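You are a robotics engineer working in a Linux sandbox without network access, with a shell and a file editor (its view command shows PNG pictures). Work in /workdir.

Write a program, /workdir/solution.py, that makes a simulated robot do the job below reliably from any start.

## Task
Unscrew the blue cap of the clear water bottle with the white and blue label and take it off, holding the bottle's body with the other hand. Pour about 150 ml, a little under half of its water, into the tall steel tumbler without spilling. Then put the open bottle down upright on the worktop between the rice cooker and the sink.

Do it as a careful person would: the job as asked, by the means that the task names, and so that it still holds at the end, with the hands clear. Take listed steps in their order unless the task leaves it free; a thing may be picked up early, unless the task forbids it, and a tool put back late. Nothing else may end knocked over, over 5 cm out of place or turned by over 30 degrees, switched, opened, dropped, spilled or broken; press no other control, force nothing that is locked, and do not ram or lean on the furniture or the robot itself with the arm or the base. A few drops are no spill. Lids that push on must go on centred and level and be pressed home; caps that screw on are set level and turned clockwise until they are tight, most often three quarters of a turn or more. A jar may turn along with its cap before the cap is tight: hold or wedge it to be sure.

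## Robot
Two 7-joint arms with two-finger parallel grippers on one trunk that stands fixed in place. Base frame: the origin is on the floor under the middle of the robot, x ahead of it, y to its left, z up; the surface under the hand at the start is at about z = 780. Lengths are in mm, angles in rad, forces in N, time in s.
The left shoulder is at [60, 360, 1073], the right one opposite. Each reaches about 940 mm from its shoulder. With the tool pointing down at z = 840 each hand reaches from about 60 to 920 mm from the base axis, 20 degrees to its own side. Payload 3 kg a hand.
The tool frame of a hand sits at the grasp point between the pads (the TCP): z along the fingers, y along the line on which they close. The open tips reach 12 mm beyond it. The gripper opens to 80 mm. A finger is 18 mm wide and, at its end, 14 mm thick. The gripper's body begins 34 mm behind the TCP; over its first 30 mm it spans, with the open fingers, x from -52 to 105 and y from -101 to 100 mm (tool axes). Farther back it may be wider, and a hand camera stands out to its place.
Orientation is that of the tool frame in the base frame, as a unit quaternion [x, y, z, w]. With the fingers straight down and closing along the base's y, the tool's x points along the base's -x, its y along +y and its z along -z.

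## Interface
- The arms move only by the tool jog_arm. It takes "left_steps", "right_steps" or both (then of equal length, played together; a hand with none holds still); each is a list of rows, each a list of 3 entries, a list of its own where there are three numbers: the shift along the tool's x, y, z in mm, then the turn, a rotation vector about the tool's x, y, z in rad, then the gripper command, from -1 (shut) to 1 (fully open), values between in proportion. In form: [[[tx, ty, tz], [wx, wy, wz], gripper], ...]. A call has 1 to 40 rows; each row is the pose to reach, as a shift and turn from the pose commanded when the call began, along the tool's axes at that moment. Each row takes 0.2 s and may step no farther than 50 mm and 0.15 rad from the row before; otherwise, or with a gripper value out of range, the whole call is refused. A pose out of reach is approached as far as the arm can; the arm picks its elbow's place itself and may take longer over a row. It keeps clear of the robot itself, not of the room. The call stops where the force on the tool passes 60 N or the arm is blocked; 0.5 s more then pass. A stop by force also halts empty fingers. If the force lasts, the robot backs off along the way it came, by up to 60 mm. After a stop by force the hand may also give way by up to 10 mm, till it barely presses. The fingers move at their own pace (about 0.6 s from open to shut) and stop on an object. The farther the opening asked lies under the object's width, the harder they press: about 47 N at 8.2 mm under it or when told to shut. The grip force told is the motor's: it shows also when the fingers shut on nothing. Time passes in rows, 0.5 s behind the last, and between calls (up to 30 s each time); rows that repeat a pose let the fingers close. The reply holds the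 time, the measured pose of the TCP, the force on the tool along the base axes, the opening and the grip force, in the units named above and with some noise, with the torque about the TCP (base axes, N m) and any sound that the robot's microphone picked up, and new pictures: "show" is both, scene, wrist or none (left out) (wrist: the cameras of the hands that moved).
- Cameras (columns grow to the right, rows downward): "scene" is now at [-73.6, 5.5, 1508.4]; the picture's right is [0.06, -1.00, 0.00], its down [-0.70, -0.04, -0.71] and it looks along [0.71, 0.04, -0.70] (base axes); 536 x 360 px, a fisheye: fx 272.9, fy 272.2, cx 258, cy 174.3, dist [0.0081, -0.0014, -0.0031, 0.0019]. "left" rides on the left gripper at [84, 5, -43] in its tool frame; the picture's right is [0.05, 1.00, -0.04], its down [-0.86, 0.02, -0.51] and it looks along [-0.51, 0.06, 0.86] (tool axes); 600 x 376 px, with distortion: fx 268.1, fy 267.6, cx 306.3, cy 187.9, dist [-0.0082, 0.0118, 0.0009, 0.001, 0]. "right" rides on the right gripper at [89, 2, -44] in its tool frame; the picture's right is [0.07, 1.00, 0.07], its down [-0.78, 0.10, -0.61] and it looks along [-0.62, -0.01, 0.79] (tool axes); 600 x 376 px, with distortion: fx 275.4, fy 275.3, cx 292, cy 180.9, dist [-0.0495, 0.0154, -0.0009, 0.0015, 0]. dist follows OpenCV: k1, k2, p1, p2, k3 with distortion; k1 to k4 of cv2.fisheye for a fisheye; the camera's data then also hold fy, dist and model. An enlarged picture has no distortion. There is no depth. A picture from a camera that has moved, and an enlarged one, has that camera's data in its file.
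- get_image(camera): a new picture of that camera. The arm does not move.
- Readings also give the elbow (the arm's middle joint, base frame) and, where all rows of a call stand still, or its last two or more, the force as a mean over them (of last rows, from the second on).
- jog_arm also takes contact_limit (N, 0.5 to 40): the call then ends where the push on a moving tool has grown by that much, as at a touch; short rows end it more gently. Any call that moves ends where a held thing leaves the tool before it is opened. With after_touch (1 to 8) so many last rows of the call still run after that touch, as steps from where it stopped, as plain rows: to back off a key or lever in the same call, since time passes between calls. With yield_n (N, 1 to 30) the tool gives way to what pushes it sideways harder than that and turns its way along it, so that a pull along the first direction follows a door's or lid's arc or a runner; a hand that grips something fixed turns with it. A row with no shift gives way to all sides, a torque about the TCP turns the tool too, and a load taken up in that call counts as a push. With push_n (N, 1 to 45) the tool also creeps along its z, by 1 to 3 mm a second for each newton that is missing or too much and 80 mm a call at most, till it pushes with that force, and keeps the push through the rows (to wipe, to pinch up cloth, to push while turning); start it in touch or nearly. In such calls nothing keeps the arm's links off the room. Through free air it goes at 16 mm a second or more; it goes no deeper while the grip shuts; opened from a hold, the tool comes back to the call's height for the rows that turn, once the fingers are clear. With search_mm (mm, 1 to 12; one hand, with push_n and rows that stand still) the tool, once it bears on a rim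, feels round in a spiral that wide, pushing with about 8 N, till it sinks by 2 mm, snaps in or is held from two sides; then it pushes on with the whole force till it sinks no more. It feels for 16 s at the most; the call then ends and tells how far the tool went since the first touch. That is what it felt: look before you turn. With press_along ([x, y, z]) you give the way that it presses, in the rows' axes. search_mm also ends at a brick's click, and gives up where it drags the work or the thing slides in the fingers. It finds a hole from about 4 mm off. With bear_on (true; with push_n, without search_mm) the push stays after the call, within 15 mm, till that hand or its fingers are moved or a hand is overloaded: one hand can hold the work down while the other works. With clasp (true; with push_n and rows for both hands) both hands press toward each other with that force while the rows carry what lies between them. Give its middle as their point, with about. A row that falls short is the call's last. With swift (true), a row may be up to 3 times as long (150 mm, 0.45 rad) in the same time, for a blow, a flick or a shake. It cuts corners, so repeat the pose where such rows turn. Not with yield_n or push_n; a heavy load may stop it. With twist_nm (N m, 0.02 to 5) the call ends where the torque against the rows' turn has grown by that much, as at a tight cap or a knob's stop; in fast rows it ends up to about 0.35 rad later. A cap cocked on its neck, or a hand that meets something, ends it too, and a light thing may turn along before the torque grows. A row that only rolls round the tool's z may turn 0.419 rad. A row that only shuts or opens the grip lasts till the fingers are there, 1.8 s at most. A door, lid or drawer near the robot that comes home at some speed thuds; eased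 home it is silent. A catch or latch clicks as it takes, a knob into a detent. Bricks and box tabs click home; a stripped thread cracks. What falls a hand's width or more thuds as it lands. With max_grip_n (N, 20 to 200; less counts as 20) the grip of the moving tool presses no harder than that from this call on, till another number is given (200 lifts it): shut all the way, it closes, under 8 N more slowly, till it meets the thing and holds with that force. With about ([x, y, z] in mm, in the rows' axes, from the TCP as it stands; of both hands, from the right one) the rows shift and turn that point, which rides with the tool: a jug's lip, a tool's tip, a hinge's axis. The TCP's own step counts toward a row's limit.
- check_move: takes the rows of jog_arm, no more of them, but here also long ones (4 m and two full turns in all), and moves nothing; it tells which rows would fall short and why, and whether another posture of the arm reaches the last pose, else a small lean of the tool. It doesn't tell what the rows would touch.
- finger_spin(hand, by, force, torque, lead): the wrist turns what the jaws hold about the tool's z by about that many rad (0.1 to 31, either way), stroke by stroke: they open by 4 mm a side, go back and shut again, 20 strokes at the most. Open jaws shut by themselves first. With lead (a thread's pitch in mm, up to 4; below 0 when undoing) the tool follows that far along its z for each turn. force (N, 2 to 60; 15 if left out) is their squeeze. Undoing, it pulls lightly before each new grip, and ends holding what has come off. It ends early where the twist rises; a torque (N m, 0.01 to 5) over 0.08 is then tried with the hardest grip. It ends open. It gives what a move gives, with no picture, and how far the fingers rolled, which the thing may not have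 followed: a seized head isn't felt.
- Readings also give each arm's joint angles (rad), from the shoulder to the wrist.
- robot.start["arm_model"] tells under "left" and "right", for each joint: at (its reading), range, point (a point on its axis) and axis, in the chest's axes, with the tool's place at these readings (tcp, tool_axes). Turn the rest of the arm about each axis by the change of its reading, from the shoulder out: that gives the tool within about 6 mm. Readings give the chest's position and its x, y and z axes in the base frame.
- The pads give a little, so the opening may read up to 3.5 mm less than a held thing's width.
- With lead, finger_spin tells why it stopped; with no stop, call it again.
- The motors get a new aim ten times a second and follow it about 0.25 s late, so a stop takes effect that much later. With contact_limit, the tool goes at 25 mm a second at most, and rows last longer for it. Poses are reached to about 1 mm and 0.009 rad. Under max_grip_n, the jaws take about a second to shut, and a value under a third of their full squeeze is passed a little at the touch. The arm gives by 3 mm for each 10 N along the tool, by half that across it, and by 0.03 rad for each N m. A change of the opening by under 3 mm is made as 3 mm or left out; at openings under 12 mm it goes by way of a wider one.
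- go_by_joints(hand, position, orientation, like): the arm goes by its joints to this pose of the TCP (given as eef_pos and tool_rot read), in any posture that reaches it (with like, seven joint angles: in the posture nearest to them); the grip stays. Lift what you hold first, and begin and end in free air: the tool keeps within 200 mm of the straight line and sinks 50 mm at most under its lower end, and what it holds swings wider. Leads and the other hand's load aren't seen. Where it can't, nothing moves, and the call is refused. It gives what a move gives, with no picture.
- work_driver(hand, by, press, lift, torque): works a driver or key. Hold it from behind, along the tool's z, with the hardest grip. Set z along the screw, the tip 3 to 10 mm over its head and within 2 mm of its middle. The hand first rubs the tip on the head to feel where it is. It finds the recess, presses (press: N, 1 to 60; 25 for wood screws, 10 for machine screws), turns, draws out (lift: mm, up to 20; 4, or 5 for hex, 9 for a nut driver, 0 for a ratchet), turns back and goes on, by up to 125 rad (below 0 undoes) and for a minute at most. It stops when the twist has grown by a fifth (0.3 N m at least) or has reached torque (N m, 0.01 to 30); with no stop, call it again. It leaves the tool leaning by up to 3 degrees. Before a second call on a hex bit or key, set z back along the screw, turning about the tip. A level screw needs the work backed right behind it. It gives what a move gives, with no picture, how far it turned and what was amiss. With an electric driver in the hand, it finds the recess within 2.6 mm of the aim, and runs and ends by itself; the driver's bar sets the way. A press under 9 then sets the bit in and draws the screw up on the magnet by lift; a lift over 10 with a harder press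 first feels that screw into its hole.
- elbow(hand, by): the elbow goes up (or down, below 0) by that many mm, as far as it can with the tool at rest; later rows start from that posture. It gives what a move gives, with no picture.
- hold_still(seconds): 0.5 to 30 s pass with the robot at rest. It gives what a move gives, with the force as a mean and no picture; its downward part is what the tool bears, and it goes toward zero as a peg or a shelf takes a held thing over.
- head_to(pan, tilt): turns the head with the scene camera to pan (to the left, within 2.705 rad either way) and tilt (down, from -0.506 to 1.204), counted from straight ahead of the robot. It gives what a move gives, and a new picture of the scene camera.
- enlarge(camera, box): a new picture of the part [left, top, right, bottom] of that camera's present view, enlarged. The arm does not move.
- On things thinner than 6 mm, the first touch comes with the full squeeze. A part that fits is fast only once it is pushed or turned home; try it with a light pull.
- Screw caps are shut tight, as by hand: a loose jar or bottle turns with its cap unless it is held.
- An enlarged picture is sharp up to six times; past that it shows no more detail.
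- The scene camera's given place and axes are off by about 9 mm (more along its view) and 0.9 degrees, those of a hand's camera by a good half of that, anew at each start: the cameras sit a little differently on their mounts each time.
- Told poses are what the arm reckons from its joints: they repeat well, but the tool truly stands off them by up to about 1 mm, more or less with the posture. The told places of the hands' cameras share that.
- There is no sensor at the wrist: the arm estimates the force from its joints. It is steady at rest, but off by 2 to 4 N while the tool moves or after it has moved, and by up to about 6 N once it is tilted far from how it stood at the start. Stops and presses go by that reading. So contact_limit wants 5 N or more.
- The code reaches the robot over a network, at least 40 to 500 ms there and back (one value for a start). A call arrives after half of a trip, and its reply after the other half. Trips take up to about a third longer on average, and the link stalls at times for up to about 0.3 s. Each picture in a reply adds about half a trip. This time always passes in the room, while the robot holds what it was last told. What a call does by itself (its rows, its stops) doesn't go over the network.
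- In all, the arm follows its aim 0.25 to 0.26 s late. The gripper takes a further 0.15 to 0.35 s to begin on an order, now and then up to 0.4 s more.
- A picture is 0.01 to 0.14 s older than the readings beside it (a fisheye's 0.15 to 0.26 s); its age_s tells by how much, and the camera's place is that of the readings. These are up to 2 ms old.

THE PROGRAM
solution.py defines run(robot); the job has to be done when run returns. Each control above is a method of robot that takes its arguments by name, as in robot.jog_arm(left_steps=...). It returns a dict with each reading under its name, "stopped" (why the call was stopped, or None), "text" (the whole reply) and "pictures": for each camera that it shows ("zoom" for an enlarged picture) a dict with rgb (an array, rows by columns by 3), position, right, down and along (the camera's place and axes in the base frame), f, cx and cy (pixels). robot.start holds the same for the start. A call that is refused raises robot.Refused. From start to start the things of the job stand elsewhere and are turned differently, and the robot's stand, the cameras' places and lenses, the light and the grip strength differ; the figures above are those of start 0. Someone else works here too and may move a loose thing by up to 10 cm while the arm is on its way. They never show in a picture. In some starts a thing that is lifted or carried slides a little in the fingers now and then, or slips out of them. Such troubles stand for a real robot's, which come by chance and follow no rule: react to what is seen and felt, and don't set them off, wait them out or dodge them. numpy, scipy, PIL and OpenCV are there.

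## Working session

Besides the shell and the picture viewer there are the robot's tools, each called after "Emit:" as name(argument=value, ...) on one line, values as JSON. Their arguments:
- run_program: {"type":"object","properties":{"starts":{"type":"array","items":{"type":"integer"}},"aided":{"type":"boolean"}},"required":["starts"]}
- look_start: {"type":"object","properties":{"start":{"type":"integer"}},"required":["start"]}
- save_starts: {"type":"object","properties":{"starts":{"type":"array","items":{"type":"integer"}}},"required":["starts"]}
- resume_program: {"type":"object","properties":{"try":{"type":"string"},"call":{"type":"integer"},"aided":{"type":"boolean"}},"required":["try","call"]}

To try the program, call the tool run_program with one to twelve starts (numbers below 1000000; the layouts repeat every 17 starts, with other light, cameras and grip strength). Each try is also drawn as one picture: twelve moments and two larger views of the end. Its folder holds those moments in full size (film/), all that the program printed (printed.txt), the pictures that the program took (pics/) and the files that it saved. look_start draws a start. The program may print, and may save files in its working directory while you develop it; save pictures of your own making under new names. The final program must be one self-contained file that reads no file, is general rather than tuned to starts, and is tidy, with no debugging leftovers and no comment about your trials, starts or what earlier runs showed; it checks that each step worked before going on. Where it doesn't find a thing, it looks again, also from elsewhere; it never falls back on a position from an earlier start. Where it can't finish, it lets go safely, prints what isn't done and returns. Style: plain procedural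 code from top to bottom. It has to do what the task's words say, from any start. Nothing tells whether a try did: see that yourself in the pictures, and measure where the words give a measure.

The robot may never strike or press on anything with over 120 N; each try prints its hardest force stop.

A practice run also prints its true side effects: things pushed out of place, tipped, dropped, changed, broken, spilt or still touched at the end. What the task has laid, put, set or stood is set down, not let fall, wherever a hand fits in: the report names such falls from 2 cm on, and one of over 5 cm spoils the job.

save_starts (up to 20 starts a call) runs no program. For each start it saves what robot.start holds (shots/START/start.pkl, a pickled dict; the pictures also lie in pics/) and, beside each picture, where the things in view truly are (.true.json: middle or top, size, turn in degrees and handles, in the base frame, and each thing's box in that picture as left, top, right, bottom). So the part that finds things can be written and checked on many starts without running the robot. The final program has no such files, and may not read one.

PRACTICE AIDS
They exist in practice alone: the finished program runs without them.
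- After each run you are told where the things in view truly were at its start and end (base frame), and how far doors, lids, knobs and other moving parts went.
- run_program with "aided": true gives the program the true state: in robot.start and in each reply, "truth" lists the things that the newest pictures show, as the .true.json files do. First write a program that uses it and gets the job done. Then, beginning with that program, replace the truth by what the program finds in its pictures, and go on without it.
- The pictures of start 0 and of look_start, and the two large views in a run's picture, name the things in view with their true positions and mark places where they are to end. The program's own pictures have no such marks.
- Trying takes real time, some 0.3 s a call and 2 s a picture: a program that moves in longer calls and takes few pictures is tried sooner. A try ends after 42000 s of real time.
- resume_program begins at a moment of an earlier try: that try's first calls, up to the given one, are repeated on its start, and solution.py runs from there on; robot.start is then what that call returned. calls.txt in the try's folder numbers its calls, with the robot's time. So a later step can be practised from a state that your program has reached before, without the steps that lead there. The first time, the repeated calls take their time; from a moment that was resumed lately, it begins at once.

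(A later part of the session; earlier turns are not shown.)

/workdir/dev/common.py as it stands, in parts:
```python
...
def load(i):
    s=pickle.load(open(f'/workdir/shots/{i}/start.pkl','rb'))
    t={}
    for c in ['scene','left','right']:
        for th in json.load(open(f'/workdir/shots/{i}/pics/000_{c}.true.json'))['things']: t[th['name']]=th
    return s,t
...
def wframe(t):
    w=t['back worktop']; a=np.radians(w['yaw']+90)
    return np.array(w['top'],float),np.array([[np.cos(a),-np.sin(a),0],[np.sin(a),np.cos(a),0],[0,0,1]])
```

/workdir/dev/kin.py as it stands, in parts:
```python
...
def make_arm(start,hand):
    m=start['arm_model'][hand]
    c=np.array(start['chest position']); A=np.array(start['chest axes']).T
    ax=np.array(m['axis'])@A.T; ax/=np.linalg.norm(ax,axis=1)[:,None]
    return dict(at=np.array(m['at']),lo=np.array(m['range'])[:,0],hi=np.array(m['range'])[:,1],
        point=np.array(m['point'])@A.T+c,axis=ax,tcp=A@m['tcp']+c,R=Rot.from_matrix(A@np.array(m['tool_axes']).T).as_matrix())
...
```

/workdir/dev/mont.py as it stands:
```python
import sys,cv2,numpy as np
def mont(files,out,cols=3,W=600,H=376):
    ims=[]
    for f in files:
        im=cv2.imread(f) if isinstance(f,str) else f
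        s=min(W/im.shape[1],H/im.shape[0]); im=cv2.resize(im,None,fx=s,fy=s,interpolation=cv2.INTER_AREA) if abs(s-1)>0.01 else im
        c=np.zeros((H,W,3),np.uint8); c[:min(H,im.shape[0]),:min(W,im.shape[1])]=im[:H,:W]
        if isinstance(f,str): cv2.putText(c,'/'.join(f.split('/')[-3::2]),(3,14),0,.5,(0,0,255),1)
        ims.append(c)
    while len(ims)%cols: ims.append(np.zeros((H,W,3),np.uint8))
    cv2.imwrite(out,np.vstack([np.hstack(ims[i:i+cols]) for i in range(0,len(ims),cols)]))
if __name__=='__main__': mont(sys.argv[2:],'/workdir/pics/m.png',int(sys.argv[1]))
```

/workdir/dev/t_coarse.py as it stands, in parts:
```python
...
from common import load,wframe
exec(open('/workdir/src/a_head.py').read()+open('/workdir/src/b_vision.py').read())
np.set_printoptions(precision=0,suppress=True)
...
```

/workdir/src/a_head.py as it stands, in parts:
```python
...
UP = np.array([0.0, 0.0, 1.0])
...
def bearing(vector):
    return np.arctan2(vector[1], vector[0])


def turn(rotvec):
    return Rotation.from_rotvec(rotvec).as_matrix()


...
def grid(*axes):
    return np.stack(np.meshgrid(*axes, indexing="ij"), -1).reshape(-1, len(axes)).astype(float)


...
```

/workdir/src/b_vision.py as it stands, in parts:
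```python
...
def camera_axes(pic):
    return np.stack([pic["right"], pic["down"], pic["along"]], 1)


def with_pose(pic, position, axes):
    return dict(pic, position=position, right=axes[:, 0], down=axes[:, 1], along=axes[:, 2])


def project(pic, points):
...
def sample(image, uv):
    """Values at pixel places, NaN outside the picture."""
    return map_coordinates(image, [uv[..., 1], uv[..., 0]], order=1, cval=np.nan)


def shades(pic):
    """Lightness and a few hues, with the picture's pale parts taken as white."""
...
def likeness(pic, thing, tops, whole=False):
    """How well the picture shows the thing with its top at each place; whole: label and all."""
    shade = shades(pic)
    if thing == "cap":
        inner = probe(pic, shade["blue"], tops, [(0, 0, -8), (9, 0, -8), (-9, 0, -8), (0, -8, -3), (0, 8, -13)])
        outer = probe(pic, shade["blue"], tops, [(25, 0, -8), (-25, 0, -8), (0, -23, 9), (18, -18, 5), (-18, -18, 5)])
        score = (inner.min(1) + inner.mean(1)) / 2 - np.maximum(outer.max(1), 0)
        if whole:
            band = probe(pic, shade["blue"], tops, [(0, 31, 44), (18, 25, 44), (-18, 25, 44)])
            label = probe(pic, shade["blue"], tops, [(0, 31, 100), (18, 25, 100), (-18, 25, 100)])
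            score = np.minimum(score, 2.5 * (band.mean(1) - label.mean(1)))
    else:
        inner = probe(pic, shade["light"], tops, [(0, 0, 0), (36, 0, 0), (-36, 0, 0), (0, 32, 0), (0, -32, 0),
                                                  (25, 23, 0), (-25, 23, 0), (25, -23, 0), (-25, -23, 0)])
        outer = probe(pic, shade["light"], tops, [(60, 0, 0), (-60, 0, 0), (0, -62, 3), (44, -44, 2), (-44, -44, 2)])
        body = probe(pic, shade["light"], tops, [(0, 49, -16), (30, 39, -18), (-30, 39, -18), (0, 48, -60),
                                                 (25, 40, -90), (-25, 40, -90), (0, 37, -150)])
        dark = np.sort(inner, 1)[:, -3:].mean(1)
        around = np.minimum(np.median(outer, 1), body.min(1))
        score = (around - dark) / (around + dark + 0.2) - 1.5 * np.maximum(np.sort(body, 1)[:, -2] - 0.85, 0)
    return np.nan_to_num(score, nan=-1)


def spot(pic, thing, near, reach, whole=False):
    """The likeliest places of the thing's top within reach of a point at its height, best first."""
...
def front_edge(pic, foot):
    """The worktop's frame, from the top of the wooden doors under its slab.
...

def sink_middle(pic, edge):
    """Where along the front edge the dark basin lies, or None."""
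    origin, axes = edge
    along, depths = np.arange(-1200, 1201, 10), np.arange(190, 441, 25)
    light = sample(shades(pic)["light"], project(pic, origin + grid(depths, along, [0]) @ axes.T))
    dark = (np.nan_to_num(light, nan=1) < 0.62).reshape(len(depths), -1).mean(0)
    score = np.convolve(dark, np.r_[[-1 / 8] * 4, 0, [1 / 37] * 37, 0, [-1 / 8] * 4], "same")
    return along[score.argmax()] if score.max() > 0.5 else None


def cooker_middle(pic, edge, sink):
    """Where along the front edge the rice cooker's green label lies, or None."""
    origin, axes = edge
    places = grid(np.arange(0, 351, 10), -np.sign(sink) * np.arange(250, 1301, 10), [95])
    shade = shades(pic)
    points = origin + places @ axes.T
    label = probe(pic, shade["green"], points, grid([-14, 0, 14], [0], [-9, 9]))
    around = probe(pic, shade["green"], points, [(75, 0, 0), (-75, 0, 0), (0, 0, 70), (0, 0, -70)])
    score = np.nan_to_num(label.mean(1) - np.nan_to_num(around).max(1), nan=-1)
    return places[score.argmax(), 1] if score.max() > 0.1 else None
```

View /workdir/pics/m.png

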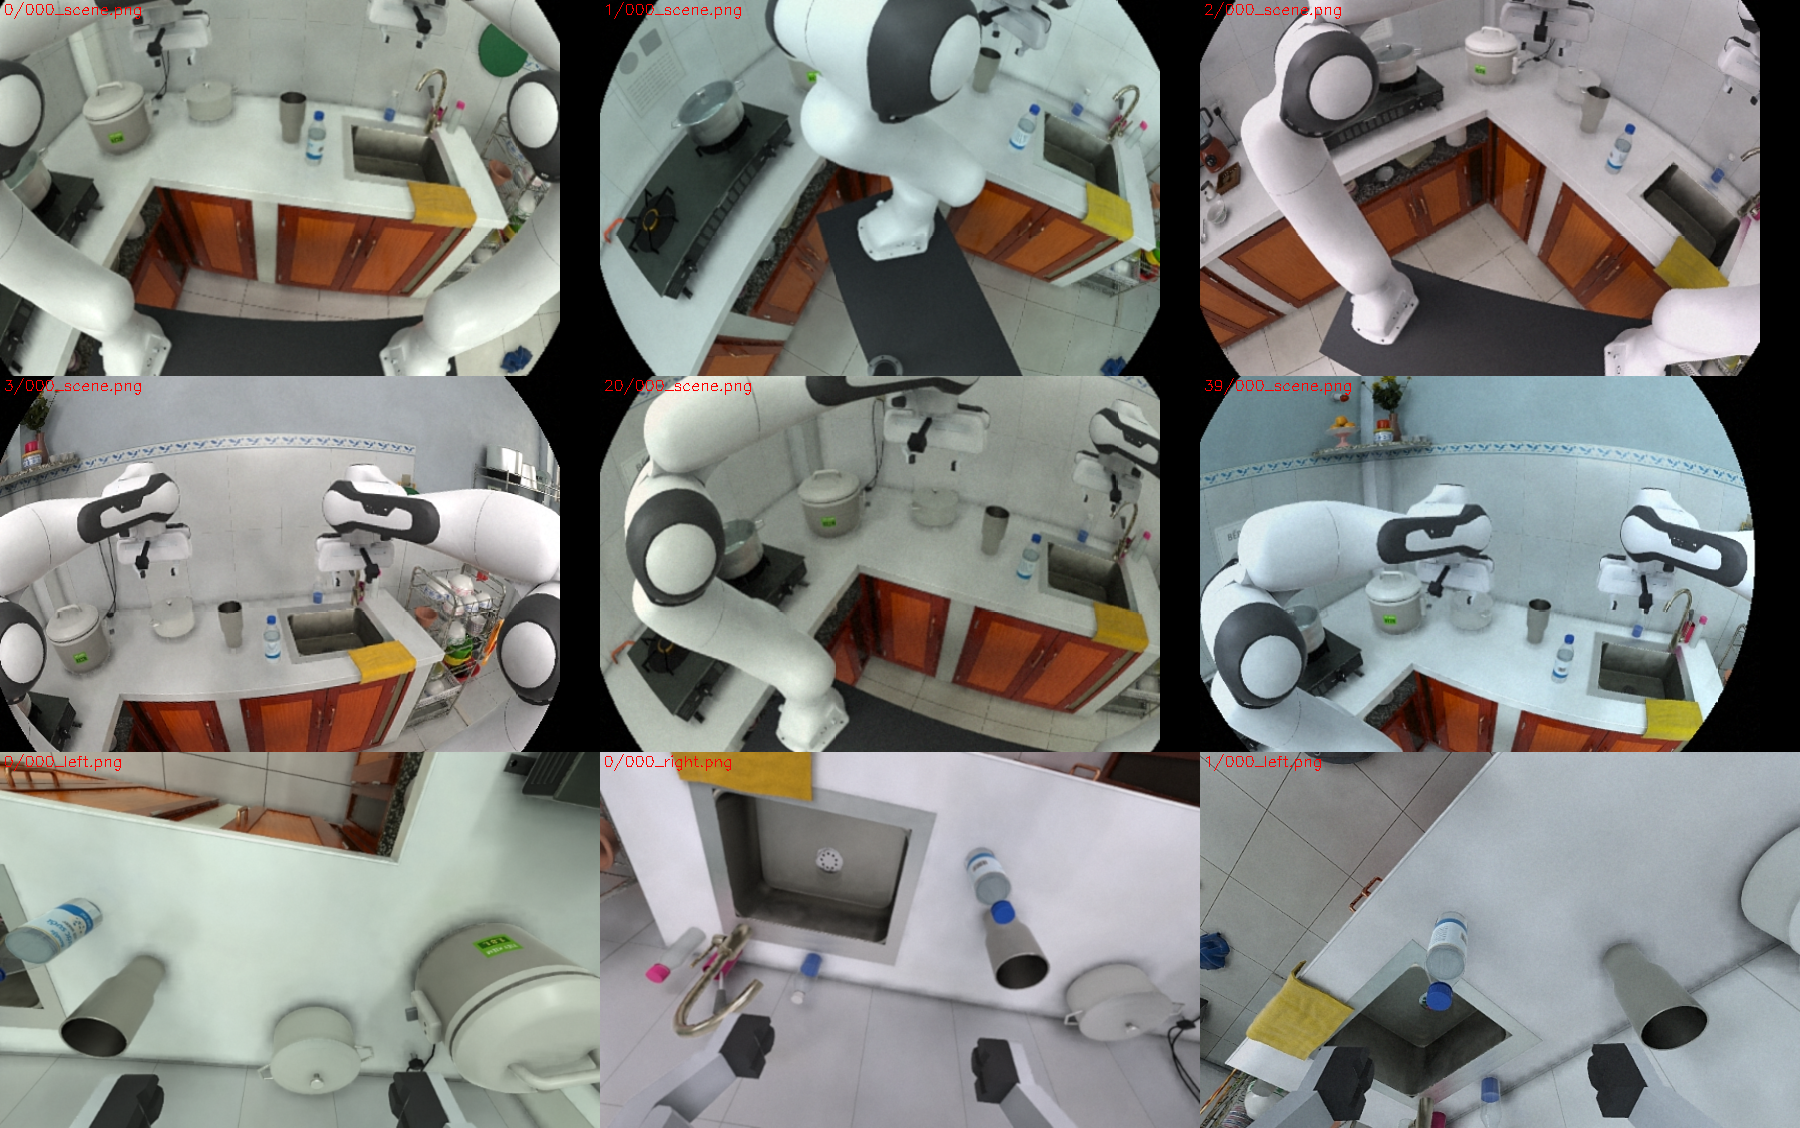

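```bash
cd /workdir; python3 - <<'E'
s=open('src/b_vision.py').read()
s=s.replace("[(0, 31, 44), (18, 25, 44), (-18, 25, 44)]","[(0, 31, -168), (18, 25, -168), (-18, 25, -168)]").replace("[(0, 31, 100), (18, 25, 100), (-18, 25, 100)]","[(0, 31, -112), (18, 25, -112), (-18, 25, -112)]")
open('src/b_vision.py','w').write(s)
E
python3 dev/t_coarse.py; python3 dev/mont.py 3 keep/006_start0/052_left.png keep/006_start0/148_left.png keep/007_start0/073_left.png keep/007_start0/075_zoom.png keep/007_start0/076_zoom.png keep/007_start0/077_zoom.png keep/007_start0/062_zoom.png keep/006_start0/050_right.png keep/006_start0/055_right.png; ls runs/*/pics | head -120
```

```text
 0 cap [(62, 0.52)] tum [(79, 0.31), (555, 0.11)] edge -157 yaw 0.2 sink -1317 cooker [543, 473, None] |l [][4, 152] |r [10][3] 0.4s
 1 cap [(21, 0.45)] tum [(32, 0.3), (801, 0.1)] edge -196 yaw -2.0 sink -644 cooker [516, None, None] |l [3][16, 116] |r [][] 0.3s
 2 cap [(7, 0.48)] tum [(19, 0.31)] edge -187 yaw -1.2 sink -640 cooker [520, None, 450] |l [18][16] |r [8][52] 0.4s
 3 cap [(17, 0.47)] tum [(14, 0.34)] edge -196 yaw 0.3 sink -1297 cooker [453, 483, None] |l [18][9] |r [4][6] 0.3s
 4 cap [(38, 0.48)] tum [(59, 0.32), (788, 0.17)] edge -165 yaw -2.5 sink -637 cooker [523, None, None] |l [3][10] |r [3][33] 0.4s
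 5 cap [(24, 0.47)] tum [(31, 0.33), (628, 0.11), (629, 0.11)] edge -186 yaw -0.5 sink -615 cooker [515, None, None] |l [0][10, 156] |r [9][15] 0.4s
 6 cap [(14, 0.33)] tum [(19, 0.3)] edge -176 yaw -0.3 sink -1265 cooker [485, None, None] |l [6][9] |r [6][6, 114] 0.4s
 7 cap [(18, 0.39)] tum [(18, 0.29), (681, 0.12)] edge -201 yaw -0.3 sink -615 cooker [495, 475, None] |l [9, 203][21] |r [6][15] 0.4s
 8 cap [(39, 0.35)] tum [(49, 0.37), (597, 0.1)] edge -220 yaw 0.5 sink -639 cooker [451, 461, None] |l [12][17] |r [4][6] 0.3s
 9 cap [(27, 0.44)] tum [(39, 0.19), (633, 0.12)] edge -207 yaw 0.0 sink -643 cooker [467, 467, None] |l [0][6, 157] |r [10][3] 0.4s
10 cap [(30, 0.53)] tum [(42, 0.34), (615, 0.13)] edge -211 yaw 0.8 sink -635 cooker [455, None, None] |l [0][9] |r [9][12] 0.4s
11 cap [(9, 0.44)] tum [(11, 0.27), (827, 0.13)] edge -195 yaw -0.3 sink -635 cooker [485, None, None] |l [8][3, 166] |r [6][10, 116] 0.3s
12 cap [(37, 0.4)] tum [(48, 0.32)] edge -222 yaw -0.2 sink -623 cooker [477, 467, None] |l [10][12] |r [8][] 0.3s
13 cap [(13, 0.43)] tum [(13, 0.27), (611, 0.13)] edge -176 yaw 0.3 sink -1300 cooker [470, 490, None] |l [][16] |r [4][18] 0.4s
14 cap [(20, 0.48)] tum [(27, 0.34), (769, 0.12)] edge -177 yaw 0.3 sink -655 cooker [505, 465, None] |l [15][18] |r [4][9] 0.3s
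15 cap [(21, 0.42)] tum [(14, 0.32), (669, 0.13)] edge -204 yaw -0.0 sink -630 cooker [490, 470, None] |l [6][6] |r [13][20] 0.4s
16 cap [(12, 0.46)] tum [(22, 0.3), (370, 0.14)] edge -195 yaw 1.5 sink -650 cooker [460, 480, None] |l [6][12, 157] |r [6][15, 178] 0.3s
17 cap [(11, 0.45)] tum [(15, 0.26), (572, 0.1)] edge -197 yaw -1.0 sink 610 cooker [None, None, None] |l [9, 186][12] |r [10][9] 0.4s
18 cap [(16, 0.4)] tum [(14, 0.34), (827, 0.14)] edge -181 yaw -0.0 sink -630 cooker [None, None, None] |l [0][9] |r [][] 0.3s
19 cap [(21, 0.44)] tum [(31, 0.37)] edge -179 yaw -0.8 sink -659 cooker [521, None, 511] |l [6][10, 120] |r [6][27] 0.4s
20 cap [(16, 0.47)] tum [(17, 0.28)] edge -175 yaw 1.0 sink None |l [4][13] |r [12][12] 0.4s
21 cap [(2, 0.44)] tum [(19, 0.35), (549, 0.12)] edge -191 yaw -1.8 sink -623 cooker [517, None, None] |l [0][13] |r [13][4] 0.4s
22 cap [(14, 0.48)] tum [(17, 0.32), (662, 0.1)] edge -178 yaw 0.5 sink -1297 cooker [473, 513, None] |l [6, 176][13, 156] |r [6][12] 0.4s
23 cap [(5, 0.36)] tum [(11, 0.26), (833, 0.2), (659, 0.12)] edge -194 yaw 0.5 sink -641 cooker [469, 499, None] |l [19][27] |r [3][79] 0.4s
24 cap [(28, 0.49)] tum [(34, 0.28), (504, 0.18), (689, 0.12)] edge -212 yaw 0.3 sink -639 cooker [481, 471, None] |l [18, 191][21] |r [9][13] 0.4s
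25 cap [(12, 0.45)] tum [(23, 0.33), (863, 0.14), (589, 0.11)] edge -187 yaw -0.3 sink -1292 cooker [448, 478, None] |l [29][24] |r [4][17] 0.4s
26 cap [(15, 0.4)] tum [(23, 0.25), (788, 0.11), (617, 0.11)] edge -201 yaw -0.5 sink -640 cooker [470, None, None] |l [][24] |r [20][] 0.4s
27 cap [(22, 0.49)] tum [(20, 0.29), (580, 0.16)] edge -181 yaw -0.2 sink -599 cooker [521, 481, None] |l [21][12] |r [6][8] 0.4s
28 cap [(3, 0.4)] tum [(21, 0.31), (806, 0.13), (744, 0.11)] edge -186 yaw -1.0 sink -628 cooker [472, 472, None] |l [23][27] |r [6][4] 0.4s
29 cap [(29, 0.52)] tum [(33, 0.32), (676, 0.11)] edge -160 yaw 0.2 sink -1293 cooker [477, 477, None] |l [13][16] |r [6][25] 0.4s
30 cap [(9, 0.4)] tum [(21, 0.31)] edge -193 yaw -0.5 sink -635 cooker [475, 485, None] |l [][6] |r [6][6] 0.4s
31 cap [(15, 0.32)] tum [(6, 0.32)] edge -173 yaw 0.0 sink -628 cooker [472, 472, None] |l [21][9] |r [9][13] 0.4s
32 cap [(34, 0.41)] tum [(38, 0.29), (661, 0.19)] edge -210 yaw -1.0 sink -601 cooker [499, 469, None] |l [3, 156][9] |r [6][8] 0.4s
33 cap [(5, 0.42)] tum [(5, 0.33), (722, 0.11), (773, 0.11)] edge -194 yaw 0.8 sink -1294 cooker [476, None, None] |l [6][8, 107] |r [3][3, 115] 0.4s
34 cap [(26, 0.38)] tum [(33, 0.25), (549, 0.13)] edge -166 yaw 1.7 sink -1316 cooker [474, 474, None] |l [3, 184][4] |r [4][24] 0.4s
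35 cap [(17, 0.47)] tum [(46, 0.35), (883, 0.16)] edge -176 yaw -1.5 sink 511 cooker [None, None, -999] |l [6][16] |r [6][] 0.3s
36 cap [(24, 0.53)] tum [(49, 0.38), (445, 0.23)] edge -181 yaw -1.2 sink -619 cooker [551, None, 471] |l [8][10] |r [9][27] 0.3s
37 cap [(3, 0.44)] tum [(12, 0.26), (874, 0.19), (565, 0.12)] edge -193 yaw 0.3 sink -629 cooker [481, 491, None] |l [6][12] |r [15][21, 105] 0.4s
38 cap [(2, 0.51)] tum [(5, 0.31)] edge -189 yaw -1.0 sink -625 cooker [475, 465, None] |l [9][6] |r [3][79] 0.4s
39 cap [(23, 0.48)] tum [(25, 0.3), (474, 0.28), (595, 0.14)] edge -183 yaw -0.5 sink -1286 cooker [474, 464, None] |l [15, 131][86] |r [16][25] 0.3s
40 cap [(35, 0.4)] tum [(51, 0.28)] edge -200 yaw -0.8 sink -1324 cooker [426, 476, None] |l [9][6] |r [0][9, 149] 0.4s
41 cap [(16, 0.42)] tum [(26, 0.3), (820, 0.16), (675, 0.12)] edge -181 yaw 0.0 sink -638 cooker [502, 482, None] |l [4][6] |r [6][12, 160] 0.4s
42 cap [(51, 0.21)] tum [(71, 0.25), (594, 0.1)] edge -229 yaw 0.3 sink -612 cooker [438, 468, None] |l [15][18] |r [0][12] 0.3s
43 cap [(20, 0.46)] tum [(38, 0.32), (578, 0.12)] edge -184 yaw 0.2 sink -619 cooker [None, 461, None] |l [4][9] |r [6][12, 123] 0.3s
44 cap [(14, 0.47)] tum [(24, 0.35)] edge -172 yaw -0.2 sink -639 cooker [481, 471, None] |l [4][12] |r [10][3] 0.3s
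45 cap [(6, 0.5)] tum [(14, 0.29), (742, 0.14)] edge -182 yaw 0.5 sink -1285 cooker [485, None, None] |l [13][18] |r [4][57] 0.4s
46 cap [(22, 0.43)] tum [(19, 0.29), (663, 0.11)] edge -196 yaw 0.8 sink -622 cooker [508, None, None] |l [8][12] |r [6][12] 0.3s
47 cap [(8, 0.5)] tum [(13, 0.34), (505, 0.2), (604, 0.12)] edge -182 yaw 0.8 sink -625 cooker [495, 455, None] |l [4][10] |r [3][12] 0.3s
48 cap [(17, 0.33)] tum [(30, 0.29)] edge -200 yaw 0.3 sink -626 cooker [474, 484, None] |l [][13] |r [12][54] 0.3s
49 cap [(22, 0.43)] tum [(42, 0.35), (689, 0.1)] edge -184 yaw -2.0 sink -1293 cooker [517, 467, None] |l [12, 177][15] |r [8][18, 201] 0.4s
50 cap [(18, 0.35)] tum [(31, 0.32), (697, 0.1)] edge -197 yaw 0.5 sink -639 cooker [451, 461, None] |l [6][9] |r [3][6, 115] 0.3s
51 cap [(4, 0.43)] tum [(7, 0.3), (679, 0.13), (561, 0.11)] edge -193 yaw -0.5 sink -636 cooker [494, 494, None] |l [13, 191][18, 132] |r [12][18] 0.4s
52 cap [(15, 0.4)] tum [(21, 0.31)] edge -198 yaw -0.2 sink -616 cooker [None, None, None] |l [6][6] |r [][] 0.3s
53 cap [(18, 0.41)] tum [(37, 0.34), (697, 0.25)] edge -180 yaw -1.2 sink -623 cooker [537, 477, 487] |l [21][17] |r [4][] 0.3s
69 cap [(8, 0.48)] tum [(17, 0.32), (676, 0.1)] edge -180 yaw -0.7 sink -655 cooker [485, None, None] |l [3][15] |r [][] 0.3s
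70 cap [(34, 0.44)] tum [(37, 0.37), (651, 0.1)] edge -169 yaw -0.0 sink -628 cooker [492, 472, 462] |l [9][26] |r [6][18] 0.4s
86 cap [(12, 0.43)] tum [] edge -184 yaw -0.2 sink -658 cooker [492, None, None] |l [8][15] |r [][] 0.3s
runs/003_start0/pics:
001_zoom.png
003_zoom.png
004_zoom.png

runs/006_start0/pics:
042_right.json
042_right.png
046_right.json
046_right.png
049_right.json
049_right.png
050_right.json
050_right.png
052_left.json
052_left.png
052_scene.json
052_scene.png
054_left.json
054_left.png
054_scene.json
054_scene.png
055_right.json
055_right.png
059_zoom.json
059_zoom.png
060_left.json
060_left.png
070_zoom.json
070_zoom.png
071_left.json
071_left.png
080_zoom.json
080_zoom.png
081_left.json
081_left.png
091_zoom.json
091_zoom.png
092_left.json
092_left.png
101_zoom.json
101_zoom.png
102_left.json
102_left.png
111_zoom.json
111_zoom.png
112_left.json
112_left.png
121_zoom.json
121_zoom.png
122_left.json
122_left.png
131_zoom.json
131_zoom.png
132_left.json
132_left.png
141_zoom.json
141_zoom.png
142_left.json
142_left.png
148_left.json
148_left.png
148_scene.json
148_scene.png
150_zoom.json
150_zoom.png
151_zoom.json
151_zoom.png

runs/007_start0/pics:
057_left.json
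057_left.png
057_scene.json
057_scene.png
062_zoom.json
062_zoom.png
064_zoom.json
064_zoom.png
066_zoom.json
066_zoom.png
073_left.json
073_left.png
075_zoom.json
075_zoom.png
076_zoom.json
076_zoom.png
077_zoom.json
077_zoom.png
```

View /workdir/pics/m.png

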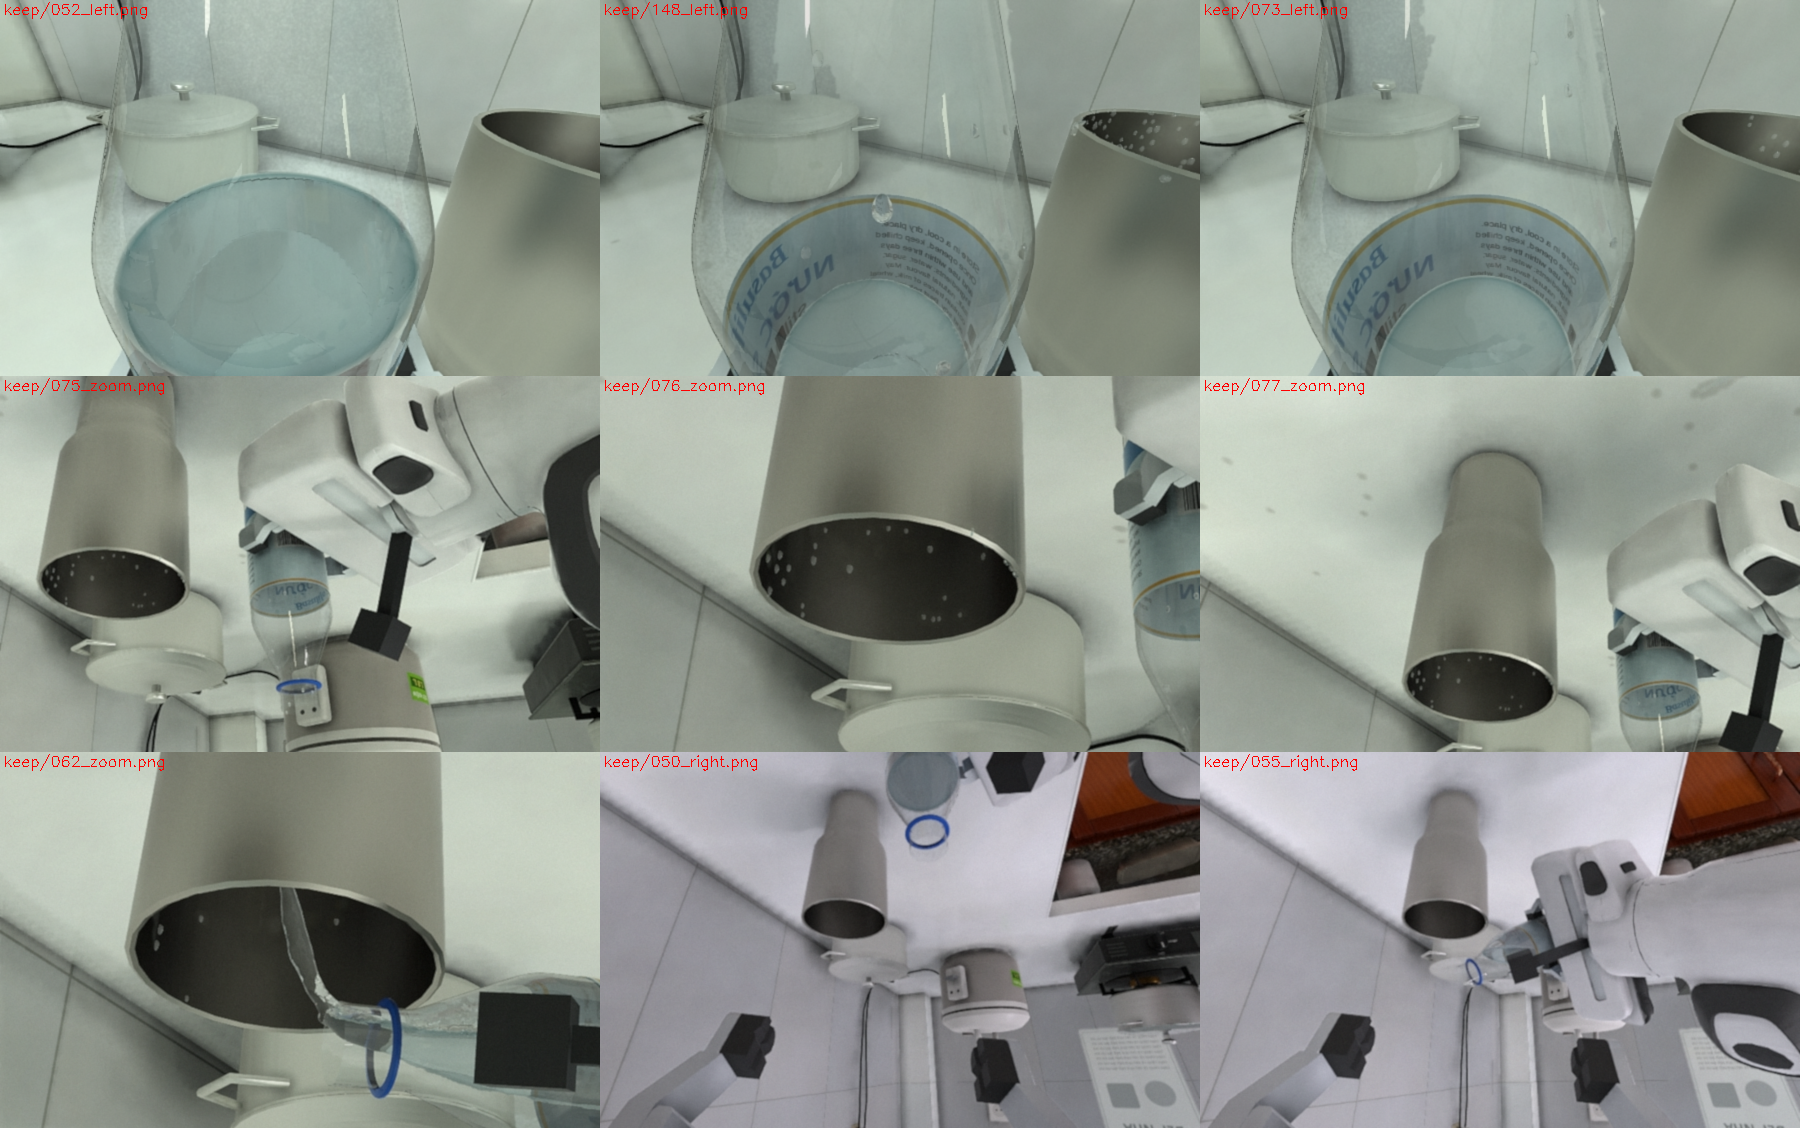

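```bash
cd /workdir; cat > dev/geo.py <<'E'
import sys; sys.path.insert(0,'/workdir/dev')
from common import *
from kin import *
np.set_printoptions(precision=0,suppress=True,linewidth=200)
for i in range(17):
    s,t=load(i); o,R=wframe(t); W=lambda p:(R.T@(np.array(p)-o))[:2].round().astype(int)
    B=np.array(t['water bottle']['centre']); U=np.array(t['steel tumbler']['centre'])
    L=np.array([60,360,1073.]);Rr=L*[1,-1,1]
    d=lambda a,b:int(np.linalg.norm((a-b)[:2]))
    print(i,'L',W(L),'R',W(Rr),'B',W(B),'U',W(U),'pot',W(t['soup pot']['centre']) if 'soup pot' in t else None,'LB',d(L,B),'RB',d(Rr,B),'LU',d(L,U),'RU',d(Rr,U),'BU',d(B,U),'hands',W(s['left_eef_pos']),W(s['right_eef_pos']))
np.set_printoptions(precision=2)
a=make_arm(s,'left'); print(a); print(make_arm(s,'right')['lo'],make_arm(s,'right')['hi'],make_arm(s,'right')['axis'])
print(json.load(open('shots/0/pics/000_scene.true.json')))
E
python3 dev/geo.py
```

```text
0 L [-735  106] R [-648 -608] B [  -3 -277] U [ 123 -178] pot None LB 826 RB 724 LU 904 RU 882 BU 160 hands [-200   95] [-109 -462]
1 L [-459  -61] R [-959 -579] B [ -46 -310] U [ 255 -116] pot None LB 482 RB 952 LU 715 RU 1299 BU 357 hands [-128 -155] [-377 -586]
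2 L [-903 -198] R [-459 -765] B [ -23 -284] U [ 91 -65] pot None LB 883 RB 649 LU 1002 RU 890 BU 247 hands [-336 -119] [ -46 -538]
3 L [-741  140] R [-753 -580] B [ -41 -321] U [  92 -167] pot None LB 838 RB 758 LU 887 RU 940 BU 203 hands [-210   -4] [-293 -505]
4 L [-672   38] R [-685 -682] B [ -47 -315] U [ 142 -224] pot None LB 718 RB 736 LU 855 RU 945 BU 209 hands [-151   49] [-216 -468]
5 L [-687   58] R [-637 -660] B [ -29 -270] U [ 183 -113] pot None LB 734 RB 721 LU 886 RU 985 BU 263 hands [-176  -28] [-244 -393]
6 L [-664   67] R [-714 -651] B [ -48 -291] U [ 225 -130] pot None LB 712 RB 756 LU 911 RU 1074 BU 317 hands [-274  -51] [-228 -466]
7 L [-711   75] R [-661 -644] B [ -10 -290] U [209 -91] pot None LB 790 RB 740 LU 934 RU 1030 BU 296 hands [-227  -46] [-156 -440]
8 L [-656  106] R [-706 -612] B [ -28 -301] U [  98 -126] pot None LB 748 RB 746 LU 789 RU 940 BU 215 hands [-139   59] [-227 -446]
9 L [-679   19] R [-654 -700] B [ -25 -298] U [ 227 -216] pot None LB 727 RB 746 LU 935 RU 1004 BU 264 hands [-196  -64] [-142 -463]
10 L [-659  115] R [-659 -605] B [ -55 -282] U [ 60 -87] pot None LB 722 RB 684 LU 746 RU 886 BU 226 hands [-216  -26] [-182 -391]
11 L [-638   64] R [-675 -655] B [ -69 -277] U [263 -63] pot None LB 663 RB 714 LU 909 RU 1109 BU 394 hands [-202   34] [-239 -380]
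12 L [-634   92] R [-721 -623] B [ -30 -302] U [131 -45] pot None LB 720 RB 762 LU 777 RU 1029 BU 302 hands [-165  108] [-146 -498]
13 L [-721   78] R [-671 -640] B [ -48 -308] U [ 157 -162] pot None LB 776 RB 706 LU 910 RU 955 BU 250 hands [-167   80] [-134 -433]
14 L [-619  115] R [-682 -602] B [ -86 -284] U [ 129 -166] pot None LB 666 RB 675 LU 799 RU 920 BU 245 hands [-260   37] [-201 -369]
15 L [-698   83] R [-635 -634] B [  14 -287] U [132 -62] pot None LB 802 RB 736 LU 842 RU 956 BU 254 hands [-287  -75] [-260 -415]
16 L [-685  122] R [-660 -597] B [ -37 -300] U [235 -69] pot None LB 773 RB 690 LU 938 RU 1038 BU 356 hands [-199   13] [ -92 -430]
{'at': array([ 0.1 , -0.2 ,  0.14,  1.95,  0.03,  1.4 ,  0.23]), 'lo': array([-2.86, -1.73, -2.86,  0.1 , -2.86, -0.58, -3.65]), 'hi': array([2.86, 1.73, 2.86, 3.04, 2.86, 3.12, 2.08]), 'point': array([[  60.1,  360.1, 1073.1],
       [  60.1,  360.1, 1073.1],
       [  -3.8,  366.8, 1382.5],
       [  74.6,  347.3, 1399.1],
       [ 456. ,  254.5, 1413.7],
       [ 456. ,  254.5, 1413.7],
       [ 541.6,  234.2, 1306.7]]), 'axis': array([[ 0.  ,  0.  , -1.  ],
       [ 0.1 ,  0.99,  0.  ],
       [ 0.2 , -0.02, -0.98],
       [ 0.24,  0.97,  0.03],
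       [-0.96,  0.23,  0.17],
       [ 0.23,  0.97,  0.  ],
       [-0.  , -0.  ,  1.  ]]), 'tcp': array([ 541.7,  234.2, 1206.7]), 'R': array([[-1.,  0.,  0.],
       [ 0.,  1.,  0.],
       [-0.,  0., -1.]])}
[-2.86 -1.73 -2.86  0.1  -2.86 -0.58 -3.65] [2.86 1.73 2.86 3.04 2.86 3.12 2.08] [[ 0.    0.    1.  ]
 [-0.17  0.98  0.  ]
 [ 0.13  0.02  0.99]
 [-0.26  0.97  0.01]
 [ 0.97  0.26  0.04]
 [-0.26  0.97  0.  ]
 [ 0.    0.   -1.  ]]
{'time_s': 0.0, 'things': [{'name': 'water bottle', 'centre': [740.0, -110.0, 884.0], 'size': [62.0, 62.0, 208.0], 'yaw': -170.0, 'tilt': 0, 'foot_top_z': [780.0, 988.0], 'box': [291, 112, 313, 160]}, {'name': 'steel tumbler', 'centre': [877.0, -27.0, 875.0], 'size': [102.0, 97.0, 190.0], 'yaw': 21.0, 'tilt': 0, 'foot_top_z': [780.0, 970.0], 'box': [267, 88, 295, 138]}, {'name': 'back worktop', 'top': [777.0, 165.0, 780.0], 'size': [660.0, 300.0], 'yaw': -97.0}, {'name': 'water bottle cap', 'centre': [740.0, -110.0, 984.0], 'size': [33.0, 33.0, 16.0], 'yaw': -170.0, 'tilt': 0, 'foot_top_z': [976.0, 992.0], 'box': [300, 106, 311, 115]}]}
```

View /workdir/runs/007_start0/film.png

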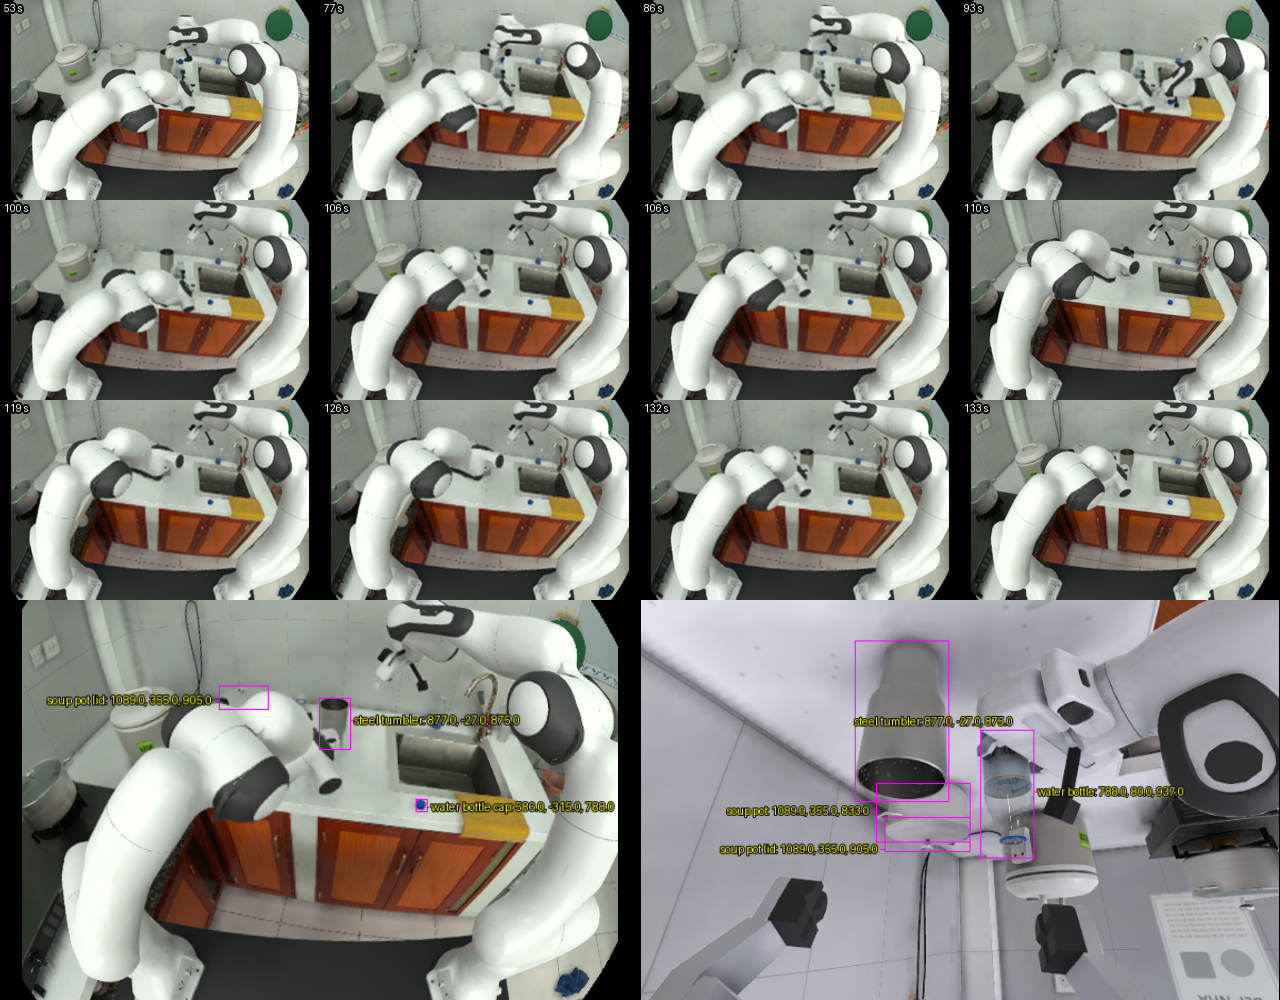

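```bash
cd /workdir; grep -h -A3 finger_spin runs/004_start0/printed.txt | cut -c1-700 | head; python3 - <<'E'
s=open('src/b_vision.py').read()
old=s[s.index("def sink_middle"):s.index("def cooker_middle")]
new='''def sink_middle(pic, edge):
    """Where along the front edge the dark basin lies, with pale worktop on both sides, or None."""
    origin, axes = edge
    along, depths = np.arange(-1200, 1201, 10), np.arange(190, 441, 25)
    light = sample(shades(pic)["light"], project(pic, origin + grid(depths, along, [0]) @ axes.T))
    light = light.reshape(len(depths), -1)
    basin = np.convolve((light < 0.66).mean(0), np.ones(37) / 37, "same")
    pale = np.convolve((light > 0.66).mean(0), np.ones(5) / 5, "same")
    score = basin + np.minimum(np.roll(pale, 25), np.roll(pale, -25)) / 2
    return along[score.argmax()] if score.max() > 1.05 else None


'''
s=s.replace(old,new)
open('src/b_vision.py','w').write(s)
E
cat > dev/t_room.py <<'E'
import sys,os,time; sys.path.insert(0,'/workdir/dev')
from common import load,wframe
exec(open('/workdir/src/a_head.py').read()+open('/workdir/src/b_vision.py').read())
np.set_printoptions(precision=0,suppress=True)
for i in sorted(int(x) for x in os.listdir('shots')):
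    s,t=load(i); o,R=wframe(t); p=s['pictures']['scene']; t0=time.time()
    B=np.array(t['water bottle']['centre'])+UP*108; U=np.array(t['steel tumbler']['centre'])+UP*95
    c=spot(p,'cap',B,150,True)[0]
    a,b=c-p['position'],B-p['position']
    p=with_pose(p,p['position'],turn(np.cross(a,b)/np.linalg.norm(a)/np.linalg.norm(b))@camera_axes(p))
    pics=[p,s['pictures']['left'],s['pictures']['right']]
    es=[front_edge(q,B-212*UP) for q in pics]; e=es[0]
    w=R.T@(e[0]-o)
    line=f'{i} edge '+str([None if x is None else (round((R.T@(x[0]-o))[0]),round(np.degrees(bearing(R.T@x[1][:,0])),1).item()) for x in es])
    ks=[sink_middle(q,e) for q in pics]
    line+=' sink %s'%[None if k is None else round(k+w[1]) for k in ks]
    line+=' cooker %s'%[None if (x:=cooker_middle(q,e,-300)) is None else round(x+w[1]) for q in pics]
    print(line)
E
python3 dev/t_room.py
```

```text
   [finger_spin] t=77.2 it has come off its thread and is still held ['fingers rolled: -6.807', 'strokes: 3', 'stopped: it has come off its thread and is still held']
time: 77.2
left_eef_pos: [737.8, -110.2, 860.0]
left_tool_rot: [0.706, 0.046, 0.705, -0.052]
0 edge [(-201, 0.0), (-180, 0.5), None] sink [-1287, None, -657] cooker [503, 473, None]
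1 edge [(-199, -1.7), None, (-172, -1.7)] sink [-645, -605, -645] cooker [545, None, None]
2 edge [(-191, -1.2), (-191, -0.2), (-194, 0.2)] sink [-650, None, -610] cooker [500, None, 460]
3 edge [(-194, 0.3), (-176, 0.5), (-191, -0.2)] sink [-652, -622, -652] cooker [478, 488, None]
4 edge [(-190, -2.2), (-182, 0.0), (-197, -0.5)] sink [-640, None, -640] cooker [520, None, None]
5 edge [(-185, -1.0), (-188, 0.0), (-194, -0.5)] sink [-657, -607, -637] cooker [483, None, None]
6 edge [(-186, -0.3), (-192, -0.3), (-183, -0.0)] sink [-651, -611, -661] cooker [469, None, None]
7 edge [(-190, -0.5), (-193, 0.3), (-184, 1.3)] sink [-649, None, -639] cooker [481, 481, None]
8 edge [(-190, 0.8), (-190, -0.3), (-190, -0.0)] sink [-663, None, -673] cooker [467, 487, None]
9 edge [(-190, 0.0), (-181, 0.5), (-184, 0.5)] sink [-648, None, -648] cooker [492, 462, None]
10 edge [(-184, 0.8), (-187, 0.2), (-184, 0.5)] sink [-664, -634, -654] cooker [476, None, None]
11 edge [(-195, 0.0), (-183, 0.0), (-186, -0.8)] sink [-657, None, -657] cooker [493, None, None]
12 edge [(-192, -0.0), (-189, -0.0), None] sink [-662, -622, -642] cooker [478, 458, None]
13 edge [(-183, 0.5), (-192, 0.0), (-192, 1.0)] sink [-659, None, -659] cooker [461, 471, None]
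14 edge [(-191, 0.0), (-197, -0.5), (-188, 0.5)] sink [-664, None, -654] cooker [496, 476, None]
15 edge [(-193, -0.3), (-190, -0.5), (-196, -0.0)] sink [-656, None, -656] cooker [494, 474, None]
16 edge [(-190, 1.2), (-190, 0.5), None] sink [-664, None, -674] cooker [466, 476, None]
17 edge [(-186, -1.0), (-174, 0.2), (-183, -0.2)] sink [-644, None, -644] cooker [496, None, None]
18 edge [(-190, -0.2), (-190, -0.0), (-196, -1.3)] sink [-659, -619, -659] cooker [None, None, None]
19 edge [(-197, -0.5), (-188, -0.8), (-203, -0.8)] sink [-652, None, None] cooker [508, None, 498]
20 edge [(-191, 0.8), (-185, 0.3), (-188, 0.0)] sink [-663, -653, -663] cooker [477, 477, None]
21 edge [(-193, -1.8), (-191, -0.2), (-191, -0.5)] sink [-641, None, -641] cooker [509, None, None]
22 edge [(-188, 0.8), (-194, -0.5), (-200, 0.0)] sink [-662, None, -662] cooker [468, 508, None]
23 edge [(-189, 0.3), (-183, -0.3), (-195, -1.0)] sink [-652, None, -662] cooker [468, 518, None]
24 edge [(-190, 0.3), (-193, 0.0), (-181, -0.3)] sink [-660, -610, -660] cooker [500, 460, None]
25 edge [(-183, -0.3), (-192, -0.5), (-186, 0.5)] sink [-650, None, -640] cooker [480, 480, None]
26 edge [(-189, -0.3), (-180, 0.5), (-195, -0.3)] sink [-657, None, -647] cooker [473, None, None]
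27 edge [(-184, -0.8), (-190, 1.2), None] sink [-650, None, -650] cooker [480, 490, None]
28 edge [(-189, -0.8), (-195, -0.5), (-192, -0.5)] sink [-655, None, -655] cooker [485, 465, None]
29 edge [(-183, -0.0), None, (-192, 0.2)] sink [-662, None, -662] cooker [468, 478, None]
30 edge [(-192, -0.3), (-186, 0.0), (-189, 0.0)] sink [-647, None, -647] cooker [493, 463, None]
31 edge [(-185, -0.2), (-185, 0.0), (-197, 0.5)] sink [-643, None, -643] cooker [457, 477, None]
32 edge [(-193, -1.3), (-184, -0.3), (-184, -0.0)] sink [-652, None, -652] cooker [498, 478, None]
33 edge [(-193, 0.8), (-190, -0.3), (-184, 1.0)] sink [-663, None, -663] cooker [487, None, None]
34 edge [(-186, 1.7), (-183, -0.2), (-186, -0.2)] sink [-663, None, -663] cooker [467, 497, None]
35 edge [(-193, -1.5), None, (-190, -0.5)] sink [-646, -646, -646] cooker [None, None, None]
36 edge [(-194, -1.0), (-191, -0.8), (-188, -0.5)] sink [-631, None, -621] cooker [519, None, 459]
37 edge [(-194, 0.0), (-194, 0.3), (-200, -0.2)] sink [-651, None, -641] cooker [499, 479, None]
38 edge [(-187, -1.0), (-191, -0.5), (-187, -0.7)] sink [-643, None, -643] cooker [487, 467, None]
39 edge [(-191, -0.3), (-194, -0.8), (-191, -1.5)] sink [-659, None, -669] cooker [491, 451, None]
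40 edge [(-192, -0.0), (-183, -0.5), None] sink [-651, -601, -651] cooker [479, 489, None]
41 edge [(-193, 0.0), (-184, 0.8), None] sink [-650, None, -650] cooker [510, 490, None]
42 edge [(-187, 0.5), (-196, -0.5), (-184, 0.5)] sink [-662, None, -642] cooker [458, 478, None]
43 edge [(-184, 0.0), (-175, 0.8), (-178, 0.5)] sink [-658, None, -658] cooker [None, 472, None]
44 edge [(-184, -0.2), (-190, 0.5), None] sink [-621, None, -651] cooker [479, 479, None]
45 edge [(-189, 0.5), None, (-192, -0.5)] sink [-648, None, -648] cooker [472, None, None]
46 edge [(-189, 0.2), (-192, 0.2), (-186, 0.5)] sink [-662, -632, -652] cooker [478, None, None]
47 edge [(-186, 0.5), (-183, 0.3), (-189, 0.3)] sink [-659, None, -659] cooker [481, 451, None]
48 edge [(-188, 0.0), None, (-188, 0.0)] sink [-623, None, -613] cooker [467, 477, None]
49 edge [(-199, -1.5), None, None] sink [-651, None, -611] cooker [519, 479, None]
50 edge [(-184, 0.8), (-184, 1.2), (-190, 0.5)] sink [-652, None, -662] cooker [478, 468, None]
51 edge [(-192, -0.5), (-198, -0.2), None] sink [-646, None, -646] cooker [494, 494, None]
52 edge [(-190, -0.5), (-190, -0.2), (-181, -1.3)] sink [-659, -639, -649] cooker [None, None, None]
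53 edge [(-194, -1.0), (-194, -0.0), (-194, 1.0)] sink [-651, None, -611] cooker [519, 469, 479]
69 edge [(-184, -1.0), None, (-190, -1.0)] sink [-647, -617, -657] cooker [493, None, None]
70 edge [(-188, 0.2), (-188, -0.2), (-188, 0.2)] sink [-664, None, -624] cooker [476, 466, 456]
86 edge [(-193, -0.5), None, (-184, -1.7)] sink [-659, -619, -649] cooker [491, None, None]
```

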